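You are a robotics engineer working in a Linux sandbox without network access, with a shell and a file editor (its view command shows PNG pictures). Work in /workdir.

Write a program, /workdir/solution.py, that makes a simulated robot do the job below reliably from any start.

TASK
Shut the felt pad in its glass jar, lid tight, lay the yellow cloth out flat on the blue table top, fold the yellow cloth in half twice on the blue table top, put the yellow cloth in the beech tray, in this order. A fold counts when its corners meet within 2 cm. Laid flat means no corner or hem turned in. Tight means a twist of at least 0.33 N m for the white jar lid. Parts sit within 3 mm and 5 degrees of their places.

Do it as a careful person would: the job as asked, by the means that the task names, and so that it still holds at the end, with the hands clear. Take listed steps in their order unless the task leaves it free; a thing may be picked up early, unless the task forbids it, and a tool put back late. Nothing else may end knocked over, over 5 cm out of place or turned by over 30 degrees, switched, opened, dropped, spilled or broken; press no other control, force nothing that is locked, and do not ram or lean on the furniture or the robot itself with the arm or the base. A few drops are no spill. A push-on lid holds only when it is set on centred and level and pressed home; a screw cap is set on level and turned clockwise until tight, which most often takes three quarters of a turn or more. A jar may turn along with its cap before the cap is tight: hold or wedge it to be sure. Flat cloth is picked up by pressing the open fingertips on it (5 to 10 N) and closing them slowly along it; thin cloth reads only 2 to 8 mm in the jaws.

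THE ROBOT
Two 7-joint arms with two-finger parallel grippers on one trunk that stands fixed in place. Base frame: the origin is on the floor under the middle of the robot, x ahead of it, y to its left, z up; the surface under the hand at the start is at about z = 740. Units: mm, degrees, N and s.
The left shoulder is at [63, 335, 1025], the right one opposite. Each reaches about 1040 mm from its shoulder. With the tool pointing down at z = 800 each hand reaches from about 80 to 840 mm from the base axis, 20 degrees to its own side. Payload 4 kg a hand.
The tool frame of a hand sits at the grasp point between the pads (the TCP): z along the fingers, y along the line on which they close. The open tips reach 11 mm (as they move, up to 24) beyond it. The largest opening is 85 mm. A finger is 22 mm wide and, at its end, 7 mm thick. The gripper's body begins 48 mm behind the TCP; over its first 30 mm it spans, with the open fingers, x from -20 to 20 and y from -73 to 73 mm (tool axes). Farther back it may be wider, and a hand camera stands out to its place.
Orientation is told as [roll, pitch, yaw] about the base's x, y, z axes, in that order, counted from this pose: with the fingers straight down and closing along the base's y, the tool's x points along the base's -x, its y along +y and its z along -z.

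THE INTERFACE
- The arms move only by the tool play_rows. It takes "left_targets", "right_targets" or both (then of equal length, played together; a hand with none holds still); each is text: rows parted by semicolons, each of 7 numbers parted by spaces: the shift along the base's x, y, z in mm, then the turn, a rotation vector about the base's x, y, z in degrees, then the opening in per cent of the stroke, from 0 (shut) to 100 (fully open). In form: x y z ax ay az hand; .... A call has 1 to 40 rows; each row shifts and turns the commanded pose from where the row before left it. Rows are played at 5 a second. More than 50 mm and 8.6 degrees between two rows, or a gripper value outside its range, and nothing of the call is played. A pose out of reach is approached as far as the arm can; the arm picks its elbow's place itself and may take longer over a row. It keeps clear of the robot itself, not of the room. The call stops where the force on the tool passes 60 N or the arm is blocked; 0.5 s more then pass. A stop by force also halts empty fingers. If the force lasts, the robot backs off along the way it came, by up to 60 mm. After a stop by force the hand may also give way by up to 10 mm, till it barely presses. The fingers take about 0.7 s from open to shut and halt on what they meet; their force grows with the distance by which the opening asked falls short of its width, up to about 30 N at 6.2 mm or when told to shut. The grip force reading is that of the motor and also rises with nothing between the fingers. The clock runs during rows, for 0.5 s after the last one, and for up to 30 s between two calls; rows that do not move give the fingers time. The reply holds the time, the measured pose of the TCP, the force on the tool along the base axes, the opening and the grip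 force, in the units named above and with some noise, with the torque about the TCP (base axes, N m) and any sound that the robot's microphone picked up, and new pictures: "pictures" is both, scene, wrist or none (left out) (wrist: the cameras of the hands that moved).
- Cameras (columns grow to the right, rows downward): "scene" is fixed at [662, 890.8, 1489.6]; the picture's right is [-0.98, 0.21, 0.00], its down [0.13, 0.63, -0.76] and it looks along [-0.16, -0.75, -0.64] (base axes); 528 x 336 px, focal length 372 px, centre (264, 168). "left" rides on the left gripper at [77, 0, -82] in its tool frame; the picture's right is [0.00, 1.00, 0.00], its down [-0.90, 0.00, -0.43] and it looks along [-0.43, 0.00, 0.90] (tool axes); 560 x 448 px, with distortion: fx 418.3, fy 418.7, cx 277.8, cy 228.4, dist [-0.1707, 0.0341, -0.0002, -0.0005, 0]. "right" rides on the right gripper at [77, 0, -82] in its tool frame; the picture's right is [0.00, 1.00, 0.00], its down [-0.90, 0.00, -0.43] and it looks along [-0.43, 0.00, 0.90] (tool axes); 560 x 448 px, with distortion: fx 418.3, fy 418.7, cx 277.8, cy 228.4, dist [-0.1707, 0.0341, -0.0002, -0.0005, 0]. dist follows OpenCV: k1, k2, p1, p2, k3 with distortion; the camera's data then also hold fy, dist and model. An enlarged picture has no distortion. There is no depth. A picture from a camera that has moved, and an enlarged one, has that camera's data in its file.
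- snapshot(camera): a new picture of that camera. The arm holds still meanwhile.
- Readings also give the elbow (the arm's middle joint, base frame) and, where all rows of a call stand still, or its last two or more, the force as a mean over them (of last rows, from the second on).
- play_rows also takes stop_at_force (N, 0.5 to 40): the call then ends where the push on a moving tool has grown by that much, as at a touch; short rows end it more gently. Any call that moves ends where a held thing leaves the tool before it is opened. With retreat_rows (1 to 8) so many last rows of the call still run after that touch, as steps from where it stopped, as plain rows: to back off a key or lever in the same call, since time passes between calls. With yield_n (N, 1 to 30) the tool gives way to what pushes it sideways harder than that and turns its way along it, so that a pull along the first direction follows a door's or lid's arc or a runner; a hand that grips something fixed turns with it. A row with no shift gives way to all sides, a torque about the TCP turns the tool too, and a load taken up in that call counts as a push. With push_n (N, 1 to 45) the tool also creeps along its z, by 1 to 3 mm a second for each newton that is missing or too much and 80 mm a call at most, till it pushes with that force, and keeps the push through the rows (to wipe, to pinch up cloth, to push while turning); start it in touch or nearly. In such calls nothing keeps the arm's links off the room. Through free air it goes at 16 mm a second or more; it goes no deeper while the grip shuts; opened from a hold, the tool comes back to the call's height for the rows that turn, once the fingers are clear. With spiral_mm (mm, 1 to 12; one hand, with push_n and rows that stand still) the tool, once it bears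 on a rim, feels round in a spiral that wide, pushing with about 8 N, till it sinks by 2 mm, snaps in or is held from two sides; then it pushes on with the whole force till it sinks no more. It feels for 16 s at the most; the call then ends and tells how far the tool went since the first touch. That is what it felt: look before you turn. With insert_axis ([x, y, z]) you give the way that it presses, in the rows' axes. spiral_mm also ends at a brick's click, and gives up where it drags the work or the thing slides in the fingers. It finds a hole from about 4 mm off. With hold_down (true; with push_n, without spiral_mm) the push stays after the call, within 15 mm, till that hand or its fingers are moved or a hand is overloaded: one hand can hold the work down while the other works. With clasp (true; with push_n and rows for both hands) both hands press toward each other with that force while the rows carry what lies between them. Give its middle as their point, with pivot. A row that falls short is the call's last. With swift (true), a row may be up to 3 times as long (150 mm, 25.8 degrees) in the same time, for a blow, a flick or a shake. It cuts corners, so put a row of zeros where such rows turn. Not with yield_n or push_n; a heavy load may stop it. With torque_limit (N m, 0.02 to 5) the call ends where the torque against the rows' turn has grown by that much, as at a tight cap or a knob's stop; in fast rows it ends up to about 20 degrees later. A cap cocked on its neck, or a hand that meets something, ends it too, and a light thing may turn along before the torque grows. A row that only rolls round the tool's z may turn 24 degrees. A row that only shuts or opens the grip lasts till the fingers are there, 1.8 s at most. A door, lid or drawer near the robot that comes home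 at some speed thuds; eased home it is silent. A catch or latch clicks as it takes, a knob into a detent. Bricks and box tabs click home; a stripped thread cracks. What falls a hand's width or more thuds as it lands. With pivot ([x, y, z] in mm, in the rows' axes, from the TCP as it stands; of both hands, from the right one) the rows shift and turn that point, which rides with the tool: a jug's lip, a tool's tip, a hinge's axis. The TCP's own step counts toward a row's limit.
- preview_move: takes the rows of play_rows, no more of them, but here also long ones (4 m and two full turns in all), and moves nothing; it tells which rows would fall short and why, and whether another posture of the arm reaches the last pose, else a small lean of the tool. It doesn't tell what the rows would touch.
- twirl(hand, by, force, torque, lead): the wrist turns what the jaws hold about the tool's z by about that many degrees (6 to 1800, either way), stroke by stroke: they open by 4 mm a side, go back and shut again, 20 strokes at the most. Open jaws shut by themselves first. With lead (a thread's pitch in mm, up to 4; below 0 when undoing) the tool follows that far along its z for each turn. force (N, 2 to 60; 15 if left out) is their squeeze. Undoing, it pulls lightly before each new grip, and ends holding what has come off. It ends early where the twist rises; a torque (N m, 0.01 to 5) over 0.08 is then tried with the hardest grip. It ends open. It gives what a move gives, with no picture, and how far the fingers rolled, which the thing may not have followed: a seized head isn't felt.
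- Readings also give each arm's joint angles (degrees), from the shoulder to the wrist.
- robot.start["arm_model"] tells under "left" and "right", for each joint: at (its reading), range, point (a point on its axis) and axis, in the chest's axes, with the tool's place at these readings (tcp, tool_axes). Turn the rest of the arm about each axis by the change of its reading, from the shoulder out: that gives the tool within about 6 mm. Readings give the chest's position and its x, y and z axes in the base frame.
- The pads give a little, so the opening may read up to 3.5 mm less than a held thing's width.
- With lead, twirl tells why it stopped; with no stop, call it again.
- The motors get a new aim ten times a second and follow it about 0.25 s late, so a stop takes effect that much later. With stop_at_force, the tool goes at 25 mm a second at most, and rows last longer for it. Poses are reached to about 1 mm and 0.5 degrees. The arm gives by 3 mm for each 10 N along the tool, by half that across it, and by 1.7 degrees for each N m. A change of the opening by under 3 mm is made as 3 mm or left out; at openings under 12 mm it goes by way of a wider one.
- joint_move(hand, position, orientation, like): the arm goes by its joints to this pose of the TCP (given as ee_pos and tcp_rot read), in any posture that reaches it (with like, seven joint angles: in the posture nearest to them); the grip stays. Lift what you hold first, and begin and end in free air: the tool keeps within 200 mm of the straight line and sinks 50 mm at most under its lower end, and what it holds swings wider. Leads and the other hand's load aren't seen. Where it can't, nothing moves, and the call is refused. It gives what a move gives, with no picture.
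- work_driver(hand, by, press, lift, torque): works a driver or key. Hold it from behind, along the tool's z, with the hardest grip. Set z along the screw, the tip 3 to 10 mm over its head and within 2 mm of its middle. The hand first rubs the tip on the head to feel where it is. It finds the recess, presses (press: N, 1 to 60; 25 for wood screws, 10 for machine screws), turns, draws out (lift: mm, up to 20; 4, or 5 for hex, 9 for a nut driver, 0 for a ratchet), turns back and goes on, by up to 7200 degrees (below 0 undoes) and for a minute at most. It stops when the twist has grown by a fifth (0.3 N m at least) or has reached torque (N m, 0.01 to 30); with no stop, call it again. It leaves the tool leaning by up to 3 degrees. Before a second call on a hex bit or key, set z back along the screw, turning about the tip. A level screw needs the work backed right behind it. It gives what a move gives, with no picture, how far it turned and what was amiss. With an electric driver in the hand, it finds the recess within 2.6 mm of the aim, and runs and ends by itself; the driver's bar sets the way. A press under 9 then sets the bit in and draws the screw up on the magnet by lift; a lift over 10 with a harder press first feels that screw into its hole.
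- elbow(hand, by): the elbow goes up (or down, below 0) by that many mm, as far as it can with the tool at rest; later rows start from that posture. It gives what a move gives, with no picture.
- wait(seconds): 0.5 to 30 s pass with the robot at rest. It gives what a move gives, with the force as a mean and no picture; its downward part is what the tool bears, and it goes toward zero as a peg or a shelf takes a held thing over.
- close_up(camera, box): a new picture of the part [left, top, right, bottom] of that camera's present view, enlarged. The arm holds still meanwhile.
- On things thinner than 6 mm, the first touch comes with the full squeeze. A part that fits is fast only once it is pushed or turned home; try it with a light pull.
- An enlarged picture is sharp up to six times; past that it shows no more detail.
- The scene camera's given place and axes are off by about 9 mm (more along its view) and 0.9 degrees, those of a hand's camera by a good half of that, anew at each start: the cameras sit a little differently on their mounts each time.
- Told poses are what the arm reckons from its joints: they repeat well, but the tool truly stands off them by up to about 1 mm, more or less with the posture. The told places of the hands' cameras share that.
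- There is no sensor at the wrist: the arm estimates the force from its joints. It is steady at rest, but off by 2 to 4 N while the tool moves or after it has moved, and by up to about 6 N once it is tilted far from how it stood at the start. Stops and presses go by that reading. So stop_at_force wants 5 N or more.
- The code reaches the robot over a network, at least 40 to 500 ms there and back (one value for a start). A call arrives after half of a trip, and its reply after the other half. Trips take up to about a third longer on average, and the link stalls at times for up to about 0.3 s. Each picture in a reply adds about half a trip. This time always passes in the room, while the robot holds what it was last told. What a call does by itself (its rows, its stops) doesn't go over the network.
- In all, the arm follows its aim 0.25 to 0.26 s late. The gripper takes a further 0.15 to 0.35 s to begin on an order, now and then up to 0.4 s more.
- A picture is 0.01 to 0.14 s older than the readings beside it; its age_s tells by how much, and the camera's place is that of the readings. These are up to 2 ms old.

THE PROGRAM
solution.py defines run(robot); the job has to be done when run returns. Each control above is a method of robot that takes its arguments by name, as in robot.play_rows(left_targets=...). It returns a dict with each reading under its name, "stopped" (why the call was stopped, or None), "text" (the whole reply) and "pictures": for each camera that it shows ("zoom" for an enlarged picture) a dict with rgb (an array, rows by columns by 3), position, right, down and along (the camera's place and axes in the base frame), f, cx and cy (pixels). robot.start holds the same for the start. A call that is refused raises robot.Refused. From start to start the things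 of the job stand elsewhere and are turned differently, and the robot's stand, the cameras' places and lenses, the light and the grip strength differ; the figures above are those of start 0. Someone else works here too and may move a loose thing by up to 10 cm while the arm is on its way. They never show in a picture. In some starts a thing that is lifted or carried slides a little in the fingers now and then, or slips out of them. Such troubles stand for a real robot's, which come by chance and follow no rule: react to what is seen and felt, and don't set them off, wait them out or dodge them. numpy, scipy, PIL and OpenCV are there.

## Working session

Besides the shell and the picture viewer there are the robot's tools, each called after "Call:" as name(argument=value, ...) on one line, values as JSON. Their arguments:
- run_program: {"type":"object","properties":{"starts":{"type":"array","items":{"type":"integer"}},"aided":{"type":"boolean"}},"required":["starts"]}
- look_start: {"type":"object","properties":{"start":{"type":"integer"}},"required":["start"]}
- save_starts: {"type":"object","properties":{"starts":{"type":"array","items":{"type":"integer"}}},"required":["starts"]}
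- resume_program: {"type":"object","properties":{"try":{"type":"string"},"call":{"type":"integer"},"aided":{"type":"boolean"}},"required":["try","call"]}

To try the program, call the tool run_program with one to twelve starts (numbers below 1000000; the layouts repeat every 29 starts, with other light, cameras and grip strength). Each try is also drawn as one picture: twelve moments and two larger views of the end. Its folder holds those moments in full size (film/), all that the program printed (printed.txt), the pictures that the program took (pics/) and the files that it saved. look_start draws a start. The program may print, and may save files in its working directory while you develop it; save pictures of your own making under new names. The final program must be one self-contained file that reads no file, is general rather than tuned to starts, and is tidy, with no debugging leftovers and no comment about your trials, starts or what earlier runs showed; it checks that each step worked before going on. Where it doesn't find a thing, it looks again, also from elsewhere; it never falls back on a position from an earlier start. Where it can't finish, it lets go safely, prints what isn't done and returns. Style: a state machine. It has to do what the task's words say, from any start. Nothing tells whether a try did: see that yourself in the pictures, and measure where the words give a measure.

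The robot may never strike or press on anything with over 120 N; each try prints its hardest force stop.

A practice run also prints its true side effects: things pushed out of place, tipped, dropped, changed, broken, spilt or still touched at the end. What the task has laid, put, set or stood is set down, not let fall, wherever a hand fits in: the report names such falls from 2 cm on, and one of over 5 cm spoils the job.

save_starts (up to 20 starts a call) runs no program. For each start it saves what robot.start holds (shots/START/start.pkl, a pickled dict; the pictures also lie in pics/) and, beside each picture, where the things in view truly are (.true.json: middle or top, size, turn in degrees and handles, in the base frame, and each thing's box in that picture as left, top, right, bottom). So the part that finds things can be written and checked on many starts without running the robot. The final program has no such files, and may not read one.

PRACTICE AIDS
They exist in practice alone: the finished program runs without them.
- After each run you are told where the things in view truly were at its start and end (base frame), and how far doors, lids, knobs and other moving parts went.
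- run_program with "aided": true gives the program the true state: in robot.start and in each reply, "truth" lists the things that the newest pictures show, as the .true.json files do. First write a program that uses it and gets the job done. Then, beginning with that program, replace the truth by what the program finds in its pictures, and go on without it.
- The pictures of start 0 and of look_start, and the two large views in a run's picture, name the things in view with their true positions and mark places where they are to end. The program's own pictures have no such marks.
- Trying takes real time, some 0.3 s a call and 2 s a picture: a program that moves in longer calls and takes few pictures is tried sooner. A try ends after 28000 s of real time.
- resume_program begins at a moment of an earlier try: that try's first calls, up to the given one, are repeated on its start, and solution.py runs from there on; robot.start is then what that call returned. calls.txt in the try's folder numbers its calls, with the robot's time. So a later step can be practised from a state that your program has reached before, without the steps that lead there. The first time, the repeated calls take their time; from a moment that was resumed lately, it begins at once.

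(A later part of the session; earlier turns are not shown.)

```bash
cd /workdir; wc -l src/*.py; cat src/d_plan.py
```

```text
   429 src/a_base.py
   143 src/b_view.py
   137 src/c_shape.py
   460 src/d_plan.py
   140 src/dev.py
   208 src/e_cell.py
   105 src/exp1.py
    37 src/exp10.py
    62 src/exp11.py
    45 src/exp12.py
    19 src/exp13.py
    32 src/exp14.py
    41 src/exp15.py
    22 src/exp16.py
    14 src/exp17.py
    49 src/exp18.py
    27 src/exp19.py
    98 src/exp2.py
    35 src/exp20.py
    21 src/exp21.py
    11 src/exp22.py
    20 src/exp23.py
    32 src/exp3.py
     6 src/exp4.py
    10 src/exp5.py
    19 src/exp6.py
    16 src/exp7.py
    24 src/exp8.py
    27 src/exp9.py
    32 src/explib.py
    55 src/explib4.py
   277 src/f_jar.py
   486 src/g_cloth.py
   188 src/h_job.py
     5 src/p.py
  3332 total


# ---------------------------------------------------------------- planning a lay

HEM = 66.0  # the cloth between its edge and the inner finger
SCOOP = 35.0  # how much of the folded cloth the fingers scoop up
TRAIL = 145.0  # how far behind the hand the point lies that drawn cloth turns about
CREST = 100.0  # how high above the top the hand draws it over the tray's rim
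TUG = 100.0  # how far it is drawn on first, where it lies too near to the tray to be turned
TENT = 70.0  # how high one hand raises the once folded cloth for the other to catch it
CATCH = 28.0  # how far from the loose edge it is caught
TAUT = 378.0  # the most that the hands go apart to pull an edge taut
LEANS = [(a, b) for a in range(-72, 73, 12) for b in range(-60, 61, 12) if np.hypot(a, b) < 74]


@dataclass
class Pinch(Pose):
    """Open fingertips on the cloth at a corner: the way that they gather it, how far the hand follows,
    the place where they end up holding it, and that point of the tool."""
    corner: Corner = None
    closing: np.ndarray = None
    gather: float = 0.0
    point: np.ndarray = None
    tip: np.ndarray = None

    def gathered(self, pose, gap):
        """Where the hand that stands at `pose` is to be when its fingers have closed to `gap`."""
        tips = pose.p + pose.axes @ [self.tip[0], 0.0, tip_length(PINCH)] + at(self.closing * self.gather, 0.0)
        return Pose(tips, pose.heading, pose.lean + self.closing * self.corner.roll).carrying([self.tip[0], 0.0, tip_length(gap)])


def pinch_offers(corner, outline, sense, fussy):
    """Ways to pinch the cloth at a corner, with the camera to one side (sense 1 or -1) of the closing line.
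    The hand leans only across that line, so that both fingertips touch."""
    slides = sorted(itertools.product(range(0, 61, 6), range(0, 31, 6)), key=norm)
    half = PINCH / 2
    gather = (half - 7.0) * (corner.outer > -half)
    offers = []
    for angle in corner.angle + np.array([0.0, 9.0, -9.0] if corner.exact else [0.0, 15.0, -15.0, 30.0, -30.0, 45.0, -45.0, 67.0, -67.0, 90.0]):
        c, s = ray(angle)
        closing = c * corner.inward + s * corner.along
        first = corner.point + corner.along * (corner.inset + abs(s) * half) + corner.inward * (corner.outer + abs(c) * half)
        spots = (first + a * corner.along + b * corner.inward for a, b in slides)
        spot = next((p for p in spots if corner.exact or min(outline.depth(p + k * closing * half) for k in (-1, 1)) > 2.0), None)
        if spot is None:
            continue
        heading = bearing(closing) + 90.0 * sense
        for tilt in np.arange(-48.0, 49.0, 8.0):
            edge = 0.0 if corner.loose else -11.0 * np.sign(tilt)
            cost = 0.5 * abs(tilt) + (6.0 if corner.exact else fussy) * abs(angle - corner.angle) + 0.5 * norm(spot - first)
            pinch = Pinch(at(spot, TOP + 1.0), heading, ray(heading) * tilt + closing * corner.roll / 2, cost, corner, closing, gather,
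                          spot + closing * gather, np.array([edge, 0.0, tip_length(0.0)]))
            offers.append(pinch.carrying([edge, 0.0, tip_length(PINCH)]))
    return offers


def pinches(table, corners, outline, fussy):
    """All the sets of pinches, by hand, with which one or two corners can be taken."""
    offers = [{sense: pinch_offers(corner, outline, sense, fussy) for sense in (1, -1)} for corner in corners]
    found = (table.choose({side: offer[sense] for side, offer, sense in zip(sides, offers, senses)}, PINCH)
             for sides in itertools.permutations(SIDES, len(corners))
             for senses in itertools.product((1, -1), repeat=len(corners)))
    return [holds for holds in found if holds]


def cost_of(poses):
    return sum(pose.cost for pose in poses.values())


def unwinds(first, second):
    """Whether a wrist would have to go the long way round between two sets of poses."""
    return any(abs(spin(side, second[side]) - spin(side, pose)) > 150.0 for side, pose in first.items())


@dataclass
class Lane:
    """Where cloth is laid: the hands start above `start` and go along `way`; its trailing edge ends at `edge`."""
    start: np.ndarray
    edge: np.ndarray
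    way: np.ndarray
    over_edge: bool
    cost: float


# The last marks of a lay: how far short of its end, the height, the room for the fingers to open, and their pitch.
# A held hem is set down backward, so that it can't tuck itself under; a crease is set down with the fingers off it.
PLAIN = ((20.0, 34.0, 0.0, 0.0), (0.0, 5.0, PINCH, 0.0))
HEM_OUT = ((33.0, 60.0, 0.0, 0.0), (41.0, 30.0, 0.0, 0.0), (68.0, 6.0, 1.0, 0.0), (13.0, 5.0, PINCH, 0.0))
CREASE_OUT = ((20.0, 34.0, 0.0, -48.0), (0.0, 5.0, 1.0, -48.0))


@dataclass
class Lay:
    """What is to be done with the cloth: it is `length` long, `head` of it in the fingers or ahead of them, and `width`
    wide, and is to lie within `area`; the hands may first pull it taut, `span` apart at the most.
    `fussy` is the cost of a pinch that is turned, `flip` that of landing upside down, `inland` that of a lane that
    doesn't cross the front edge; on such a lane the cloth's end is drawn over the top for one of the `drags`."""
    area: Patch
    length: float
    width: float
    head: float = HEM
    span: float = 0.0
    fussy: float = 1.0
    flip: float = 10.0
    inland: float = 23.0
    drags: tuple = (90.0, 50.0, 20.0)
    landing: tuple = PLAIN

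    @property
    def tail(self):
        return self.length - self.head

    @property
    def whole(self):
        return self.landing is HEM_OUT

    @property
    def folding(self):
        return self.landing is CREASE_OUT

    def lanes(self, table):
        area = self.area
        for angle in np.arange(0.0, 360.0, 22.5):
            way = turned(area.u, angle)
            over_edge = bool(way @ table.v > 0.99)
            for drag in (0.0,) if over_edge else self.drags:
                length = self.length + drag
                slack = area.half - (np.abs(ray(angle)) * length + np.abs(ray(angle + 90.0)) * self.width) / 2
                if slack.min() < 0.0:
                    continue
                for u, v in itertools.product(*(np.linspace(-s, s, 1 + 2 * int(np.ceil(s / 70))) for s in slack)):
                    edge = area.point(u, v) - way * (length / 2 - drag)
                    back = table.local(edge)[1] + table.half[1] + 22.0 if over_edge else drag or 115.0
                    awkward = 70.0 * max(0.0, -way @ table.v) + 0.1 * abs((edge + way * self.length)[1])
                    cost = 0.0 if over_edge else self.inland + 0.3 * (self.drags[0] - drag) + awkward * self.whole
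                    cost += 8.0 * (np.abs([u, v]) >= slack).sum()
                    yield Lane(edge - way * back, edge, way, over_edge, cost + 0.01 * np.hypot(u, v))


@dataclass
class Carry:
    """Cloth in one or both hands. The line between them is to be turned by `turn`, and made `spread` times as long."""
    table: Table
    holds: dict
    turn: float
    spread: float = 1.0

    @property
    def middle(self):
        return np.mean([hold.point for hold in self.holds.values()], axis=0)

    @property
    def span(self):
        return 2.0 * norm(next(iter(self.holds.values())).point - self.middle)

    def points(self, middle, short=0.0):
        """The places of the hands round a middle, with `short` degrees of the turn still to come."""
        return {side: middle + turned(hold.point - self.middle, self.turn - short) * self.spread
                for side, hold in self.holds.items()}

    def poses(self, points, z, short=0.0, opening=0.0, pitch=(0.0, 0.0)):
        """Poses that hold the cloth at these points, the fingers pointing as nearly `pitch` off straight down as may be.
        With an opening, they are to let go there: the fingertips' lowest corner is at z, and either finger has that much room."""
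        offers, touching = {}, opening > 0.0
        for side, hold in self.holds.items():
            heading = hold.heading + self.turn - short
            first = hold.lean @ ray(hold.heading)
            wanted = norm(pitch) * np.sign(pitch @ left_of(ray(heading)))
            offers[side] = []
            for a, b in LEANS:
                cost = 0.5 * abs(a) + 0.2 * abs(a - first) + (1.5 if touching else 0.7) * abs(b - wanted)
                pose = Pose(at(points[side], z), heading, turned(np.array([a, b], float), heading), cost)
                rise = 11.0 * abs(pose.axes[2, 0]) + hold.tip[0] * pose.axes[2, 0] + 8.0 * abs(pose.axes[2, 1])
                offers[side].append(pose.carrying(hold.tip - pose.axes[2] * rise * touching))
        return self.table.choose(offers, 2.0 * opening)

    def route(self, marks):
        """Poses for each of the marks, or None if one is out of reach or a wrist would have to unwind on the way."""
        found = []
        for mark in marks:
            poses = self.poses(*mark)
            if not poses or found and unwinds(found[-1], poses):
                return None
            found.append(poses)
        return found

    def tent(self):
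        """Poses in which the hand at the crease has raised the cloth, and the other stands astride the ridge; or None."""
        (firm, held), (loose, free) = sorted(self.holds.items(), key=lambda item: item[1].corner.loose)
        out, tilts = unit(free.point - held.point), np.arange(-40.0, 49.0, 8.0)
        foot = held.point + out * np.sqrt(self.span ** 2 - TENT ** 2)
        peaks = [Pose(at(held.point, TOP + 8.0 + TENT), held.heading, out * tilt, 0.5 * abs(tilt - held.lean @ out)) for tilt in tilts]
        feet = [Pose(at(foot, TOP + 7.0 + abs(tilt) / 6.0), free.heading, -out * tilt, 0.5 * abs(tilt - 16.0)) for tilt in tilts]
        return self.table.choose({firm: [pose.carrying(held.tip) for pose in peaks], loose: [pose.carrying(free.tip) for pose in feet]}, 60.0)

    def lift(self, hub, lay):
        """Up from the top and round, till the cloth hangs free over the hub. Two halves are lifted free before they turn."""
        parts = np.linspace(0.0, 1.0, 3 + int(abs(self.turn) / 30.0))
        marks = [(0.0, 0.0)] + [(part, 1.0) for part in parts] if lay.folding else [(part, min(1.0, 1.6 * part)) for part in parts]
        tents = [self.tent() for hold in self.holds.values() if hold.corner.loose]
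        route = all(tents) and self.route((self.points(self.middle + (hub - self.middle) * part, self.turn * (1.0 - part)),
                                           TOP + 80.0 + (lay.tail - 10.0) * risen, self.turn * (1.0 - part)) for part, risen in marks)
        return route and tents + route

    def iron(self, hub, lane, lay):
        """From hanging free over the hub, a detour that draws the cloth's end over the front edge, to open tucks."""
        table, height = self.table, TOP + lay.tail + 70.0
        short = wrap(bearing(lane.way) - bearing(table.v))
        for aside, reach in itertools.product((0.0, -60.0, 60.0, 120.0, 180.0), (250.0, 200.0)):
            front = table.point(table.local(lay.area.centre)[0] + aside, -table.half[1] - 22.0)
            over = front + table.v * reach
            marks = [(hub, height, 0.0), ((hub + front) / 2, height, 0.5), (front, height, 1.0), (front, TOP + 200.0, 1.0),
                     (over, TOP + 90.0, 1.0), (over, TOP + 220.0, 1.0), ((over + hub) / 2, height, 1.0), (hub, height, 0.5), (hub, height, 0.0)]
            route = self.route((self.points(xy, short * part), z, short * part) for xy, z, part in marks)
            if route:
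                return route
        return []

    def run(self, lane, lay):
        """From hanging free, down along the lane to the floor. The cloth's end brushes the floor first, or its edge."""
        if lane.over_edge:
            hang = min(200.0, lay.tail - 50.0)
            marks = [(0.0, hang), (0.85 * hang, lay.landing[0][1] + 6.0)]
        elif lay.folding:
            marks = [(0.0, lay.tail + 20.0), (norm(lane.edge - lane.start) - 30.0, lay.tail - 10.0)]
        else:
            marks = [(0.0, lay.tail + 12.0), (60.0, lay.tail - 18.0)]
        marks = [(self.points(lane.start + lane.way * gone), TOP + z) for gone, z in [(0.0, lay.tail + 70.0), *marks]]
        return self.route(marks + [(self.points(lane.edge + lane.way * (lay.tail - short)), TOP + z, 0.0, room, lane.way * pitch)
                                   for short, z, room, pitch in lay.landing])


def strain(side, xy):
    """Roughly how many degrees the hand has to lean to get there."""
    return max(0.0, norm(xy - SHOULDER[side][:2]) - 660.0) / 5.0


@dataclass(eq=False)
class Plan:
    lay: Lay
    carry: Carry
    lane: Lane
    hub: np.ndarray
    flipped: bool
    cost: float
    lift: list = None
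    run: list = None

    def __lt__(self, other):
        return self.cost < other.cost

    @property
    def wide(self):
        """The carry with the hands as far apart as they may come."""
        return replace(self.carry, spread=max(1.0, self.lay.span / max(self.carry.span, 1.0)))


def drafts(table, zone, outline, corners, lay):
    """Pairings of pinches and lanes, with a first guess of their cost.
    A held hem comes out flat only if it lands the same side up as it lay, and not flipped."""
    spots, lanes = zone.grid(30.0, -110.0).reshape(-1, 2), list(lay.lanes(table))
    for holds in pinches(table, corners, outline, lay.fussy):
        points = [hold.point for hold in holds.values()]
        body = corners[0].inward if len(points) == 1 else left_of(unit(points[1] - points[0]))
        body = body * np.copysign(1.0, body @ (outline.middle - points[0]))
        hub = min(spots, key=lambda xy: max(norm(xy - SHOULDER[side][:2]) for side in holds) + 0.3 * norm(xy - zone.centre))
        for lane, flipped in itertools.product(lanes, (False, True)):
            turn = wrap(bearing(-lane.way) - bearing(body) + 180.0 * flipped)
            cost = cost_of(holds) + lane.cost + abs(turn) / 9.0 + lay.flip * flipped
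            plan = Plan(lay, Carry(table, holds, turn), lane, hub, flipped, cost)
            strains = [strain(side, xy) for middle in (lane.start, lane.edge + lane.way * lay.tail)
                       for side, xy in plan.wide.points(middle).items()]
            if max(strains) < 75.0 and (len(points) == 1 or abs(turn) < 140.0):
                yield replace(plan, cost=plan.cost + 0.5 * sum(strains))


def repriced(plans, surcharge, patience):
    """The plans, which come cheapest first, in the order that they have with a surcharge; None rules a plan out.
    The cheapest so far is given out at the latest when `patience` of them are waiting."""
    waiting = []
    for plan in plans:
        while waiting and (waiting[0].cost <= plan.cost or len(waiting) > patience):
            yield heapq.heappop(waiting)
        more = surcharge(plan)
        if more is not None:
            plan.cost += more
            heapq.heappush(waiting, plan)
    yield from sorted(waiting)


def plans_to_lay(table, zone, outline, corners, lay, after=lambda plan: 0.0):
    """Ways to take the cloth by the corners and lay it, the cheapest first. `after` tells what a plan costs later on."""
    lifts = {}

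    def work_out(plan):
        wide, key = plan.wide, (id(plan.carry.holds), round(plan.carry.turn))
        if key not in lifts:
            lift = wide.poses(wide.points(plan.hub), TOP + lay.tail + 70.0) and plan.carry.lift(plan.hub, lay)
            lifts[key] = lift, 50.0 * bool(lift and lay.whole and not plan.lane.over_edge and not wide.iron(plan.hub, plan.lane, lay))
        plan.lift, unironed = lifts[key]
        plan.run = plan.lift and wide.run(plan.lane, lay)
        if not plan.run or unwinds(plan.lift[-1], plan.run[0]):
            return None
        if lay.folding and max(pose.lean @ plan.lane.way for pose in plan.run[-1].values()) > -20.0:
            return None
        return (1.0 if lay.folding else 0.5) * cost_of(plan.run[-1]) + unironed

    plans = repriced(sorted(drafts(table, zone, outline, corners, lay)), after, 1000)
    return repriced(itertools.islice(plans, 400), work_out, 14)


def whole_lay(zone, corners, span):
    """The lay for cloth that is held by both ends of one edge, which is to leave it flat."""
    width = min(CLOTH, key=lambda side: abs(side - norm(corners[0].point - corners[1].point)))
    return Lay(zone, CLOTH.sum() - width, max(width, span), corners[0].outer + PINCH + 9.0, span, flip=100.0, inland=80.0,
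               landing=HEM_OUT)


def edge_costs(table, zone):
    """The bearings that the edges of a flat cloth face, and what it costs to lay the cloth out by each edge."""
    corners, found = Patch(zone.point(0.0, -15.0), zone.u, CLOTH / 2).corners, []
    for k in range(4):
        ends = side_corners(corners, k)
        plans = plans_to_lay(table, zone, Outline.through(corners), ends, whole_lay(zone, ends, TAUT),
                             lambda plan: None if plan.flipped else 0.0)
        found.append((bearing(-ends[0].inward), next((plan.cost for plan in plans), 450.0)))
    return np.transpose(found)


def middle_line(corners, crease=None, trail=None):
    """The two ends of the line that halves the first side of a rectangle and the opposite one, to be pinched astride.
    If the cloth has a crease toward some way, its layers are loose at the other end. What an unfolded cloth lacks of its
    length lies in ripples, mostly toward the hem that led the way along its trail."""
    ends, side = np.array([corners[:2].mean(0), corners[2:].mean(0)]), unit(corners[1] - corners[0])
    if crease is None and trail is not None:
        ends += np.outer(0.35 * np.maximum(0.0, FLAT[0] - 4.0 - sides_of(corners)[::2]), side * (side @ trail))
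    along = unit(ends[1] - ends[0])
    loose = [crease is not None and way @ crease > 0.0 for way in (along, -along)]
    return [Corner(end, way, left_of(along), inset=CATCH if free else 11.0, outer=-PINCH / 2, exact=True,
                   layers=1 if crease is None else 2, loose=free) for end, way, free in zip(ends, (along, -along), loose)]


def plans_to_fold(table, zone, tray, outline, crease, trail):
    """Ways to halve the cloth's long side, the cheapest first, with a look ahead to the next step: the pinch for
    the second fold, or if there is a crease already, the way into the tray."""
    corners, costs = outline.corners(), {}
    length, width = sides_of(corners).reshape(2, 2).mean(0) * [0.5, 1.0]

    def next_step(plan):
        lane = plan.lane
        key = tuple(np.round(np.concatenate([lane.edge / 30.0, lane.way * 10.0])))
        if key not in costs and crease is None:
            strip = Patch(lane.edge + lane.way * length / 2, left_of(lane.way), np.array([width, length]) / 2).corners
            costs[key] = min(map(cost_of, pinches(table, middle_line(strip, lane.way), Outline(strip), 3.0)), default=None)
        elif key not in costs:
            hitch = lane.edge + lane.way * (length - SCOOP + TUG)
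            found = tows(table, tray, hitch, lane.way, length) if zone.margin(hitch + lane.way * (SCOOP + 25.0)) > 0.0 else ()
            costs[key] = min((tow.cost for tow in found), default=500.0) + 150.0 * lane.over_edge
        return costs[key] if costs[key] is None else costs[key] + abs(plan.carry.turn) / 3.0

    span = FLAT[1] - 20.0 if crease is None else 0.0
    lay = Lay(zone, length, width, PINCH / 2, span, flip=0.0, drags=(180.0, 140.0, 100.0, 60.0, 30.0), landing=CREASE_OUT)
    return plans_to_lay(table, zone, outline, middle_line(corners, crease, trail), lay, next_step)


def fingertip_offers(table, side, xy, stroke):
    """Ways to set shut fingertips on the cloth at a place, from which they can go on by the stroke."""
    ends = [Pose(at(xy + stroke, TOP + 3.0 + norm(lean) / 7.0), azimuth(side, xy) + spin_by, lean, norm(lean) + abs(spin_by) / 9.0)
            .carrying([0.0, 0.0, tip_length(0.0)]) for spin_by in (0.0, 70.0, -70.0) for lean in LEANS if norm(lean) < 56.0]
    return [pose.shifted(at(-stroke, 0.0)) for pose in table.possible(side, ends)[0]]


def pulls(table, zone, outline, trail):
    """Ways to pull out a pleat that runs across the trail, the best first: the fingertips of one hand go on the hem and
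    those of the other on the body, where it lacks most of its length. Each is given as the poses, the hand that is
    on the hem, the hand that moves, and its stroke."""
    corners = outline.corners()
    corners = np.roll(corners, -max(range(4), key=lambda k: side_corners(corners, k)[0].inward @ trail), 0)
    sides = sides_of(corners)
    lacks = np.maximum(0.0, FLAT[int(sides[0] > FLAT.mean())] - sides[[3, 1]])
    if sides[0] < FLAT[1] - 30.0 or not 11.0 < lacks.max() < 130.0:
        return
    wanted = 0.5 + 0.36 * (lacks[1] - lacks[0]) / (lacks.sum() + 5.0)
    for part in sorted(np.linspace(0.14, 0.86, 7), key=lambda part: abs(part - wanted)):
        line = np.linspace(*(corners[[0, 3]] + part * (corners[[1, 2]] - corners[[0, 3]])), 120)
        line = np.array([xy for xy in line if outline.depth(xy) > 13.0])
        if len(line) < 60:
            continue
        stroke = unit(line[-1] - line[0]) * (np.interp(part, [0.0, 1.0], lacks) + 28.0)
        for sense in sorted((1, -1), key=lambda sense: norm(outline.middle + sense * stroke / 2 - zone.centre)):
            spots = line[-1], line[5 if sense < 0 else len(line) // 4]
            strokes = stroke * (sense > 0), -stroke * (sense < 0)
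            if zone.margin(spots[sense < 0] + sense * stroke) > -12.0:
                found = [(table.choose({job[0]: fingertip_offers(table, *job) for job in zip(hands, spots, strokes)}), hands)
                         for hands in itertools.permutations(SIDES)]
                for poses, hands in sorted((item for item in found if item[0]), key=lambda item: cost_of(item[0]))[:1]:
                    yield poses, hands[0], hands[sense < 0], at(sense * stroke, 0.0)


@dataclass
class Tow:
    """The places of a hand that draws the folded cloth along, its heights, and by how much the cloth has turned at each."""
    places: np.ndarray
    heights: np.ndarray
    turns: np.ndarray
    cost: float = 0.0


def tugs(hitch, crease, _):
    """A short pull straight on."""
    yield Tow(hitch + np.outer([0.5 * TUG, TUG - 10.0, TUG], crease), TOP + np.array([24.0, 24.0, 7.0]), np.zeros(3))


def tow_to(goal, way, hitch, crease, lead, ahead):
    """The places of a hand that draws the cloth, never pushing it, to arrive along `way`, and the cloth's heading at each.
    It goes `lead` steps straight on, and then aims at the line of arrival, so many mm `ahead`."""
    places, headings = [hitch], [bearing(crease)]
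    while (goal - places[-1]) @ way > 1.0 and len(places) < 24:
        aim = goal - way * max(0.0, (goal - places[-1]) @ way - ahead)
        off = np.clip(wrap(bearing(aim - places[-1]) - headings[-1]), -85.0, 85.0) * (len(places) > lead)
        step = ray(headings[-1] + off) * min(40.0, norm(goal - places[-1]))
        places.append(places[-1] + step)
        headings.append(headings[-1] + wrap(bearing(step + ray(headings[-1]) * TRAIL) - headings[-1]))
    return np.array(places[1:]), np.array(headings[1:])


def tows(top, tray, hitch, crease, length):
    """The ways into the tray, for cloth that is held at `hitch` and trails `length` back from its crease."""
    for way in (tray.u, tray.v, -tray.u, -tray.v):
        rim, goal = tray.centre - way * TRAY_HALF.mean(), tray.centre + way * (length / 2 - SCOOP + 5.0)
        if (rim - hitch) @ way < 20.0 or way @ top.u < 0.6:
            continue
        for lead, ahead in itertools.product(range(5), (50.0, 100.0, 200.0)):
            places, headings = tow_to(goal, way, hitch, crease, lead, ahead)
            over = int(np.argmax((places - rim) @ way > 0.0))
            skew, aside = abs(wrap(headings[over] - bearing(way))), abs((places[over] - rim) @ left_of(way))
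            turns = headings - bearing(crease)
            if norm(places[-1] - goal) < 1.0 and skew < 35.0 and aside < 25.0 and top.margin(places) > 40.0:
                rising = np.interp([tray.margin(xy) for xy in places], [-120.0, -45.0], [24.0, CREST])
                heights = TOP + np.minimum(rising, np.interp(np.linalg.norm(places - goal, axis=1), [0.0, 150.0], [40.0, CREST]))
                heights[-1] = TRAY_FLOOR + 7.0
                yield Tow(places, heights, turns, 0.4 * np.abs(np.diff(turns, prepend=0.0)).sum() + skew + aside + 0.5 * len(places))


def routes_to_tow(table, outline, crease, tows_from):
    """Pinches at the middle of the last crease, with routes along the tows and the way that the cloth then points; the
    cheapest first. The cloth never hangs free, for then its inner layer would slide out."""
    corners, found = outline.corners(), []
    k = min(range(4), key=lambda k: side_corners(corners, k)[0].inward @ crease)
    ends, length = side_corners(corners, k), sides_of(corners)[[k - 1, k - 3]].mean()
    middle = replace(ends[0], point=(ends[0].point + ends[1].point) / 2, inset=0.0, outer=SCOOP - PINCH, exact=True, layers=4, roll=12.0)
    for holds in pinches(table, [middle], outline, 1.0):
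        (side, hold), = holds.items()
        for tow in sorted(tows_from(hold.point, -hold.closing, length), key=lambda tow: tow.cost)[:4]:
            carry = Carry(table, holds, tow.turns[-1])
            marks = [({side: xy}, z, carry.turn - turn) for xy, z, turn in zip(tow.places, tow.heights, tow.turns)]
            route = carry.route([({side: hold.point}, max(TOP + 20.0, tow.heights[0] - 30.0), carry.turn), *marks[:-1], (*marks[-1], 34.0)])
            if route:
                found.append((hold.cost + tow.cost + np.mean([cost_of(poses) for poses in route]), holds, route, turned(-hold.closing, carry.turn)))
    return [item[1:] for item in sorted(found, key=lambda item: item[0])]
```

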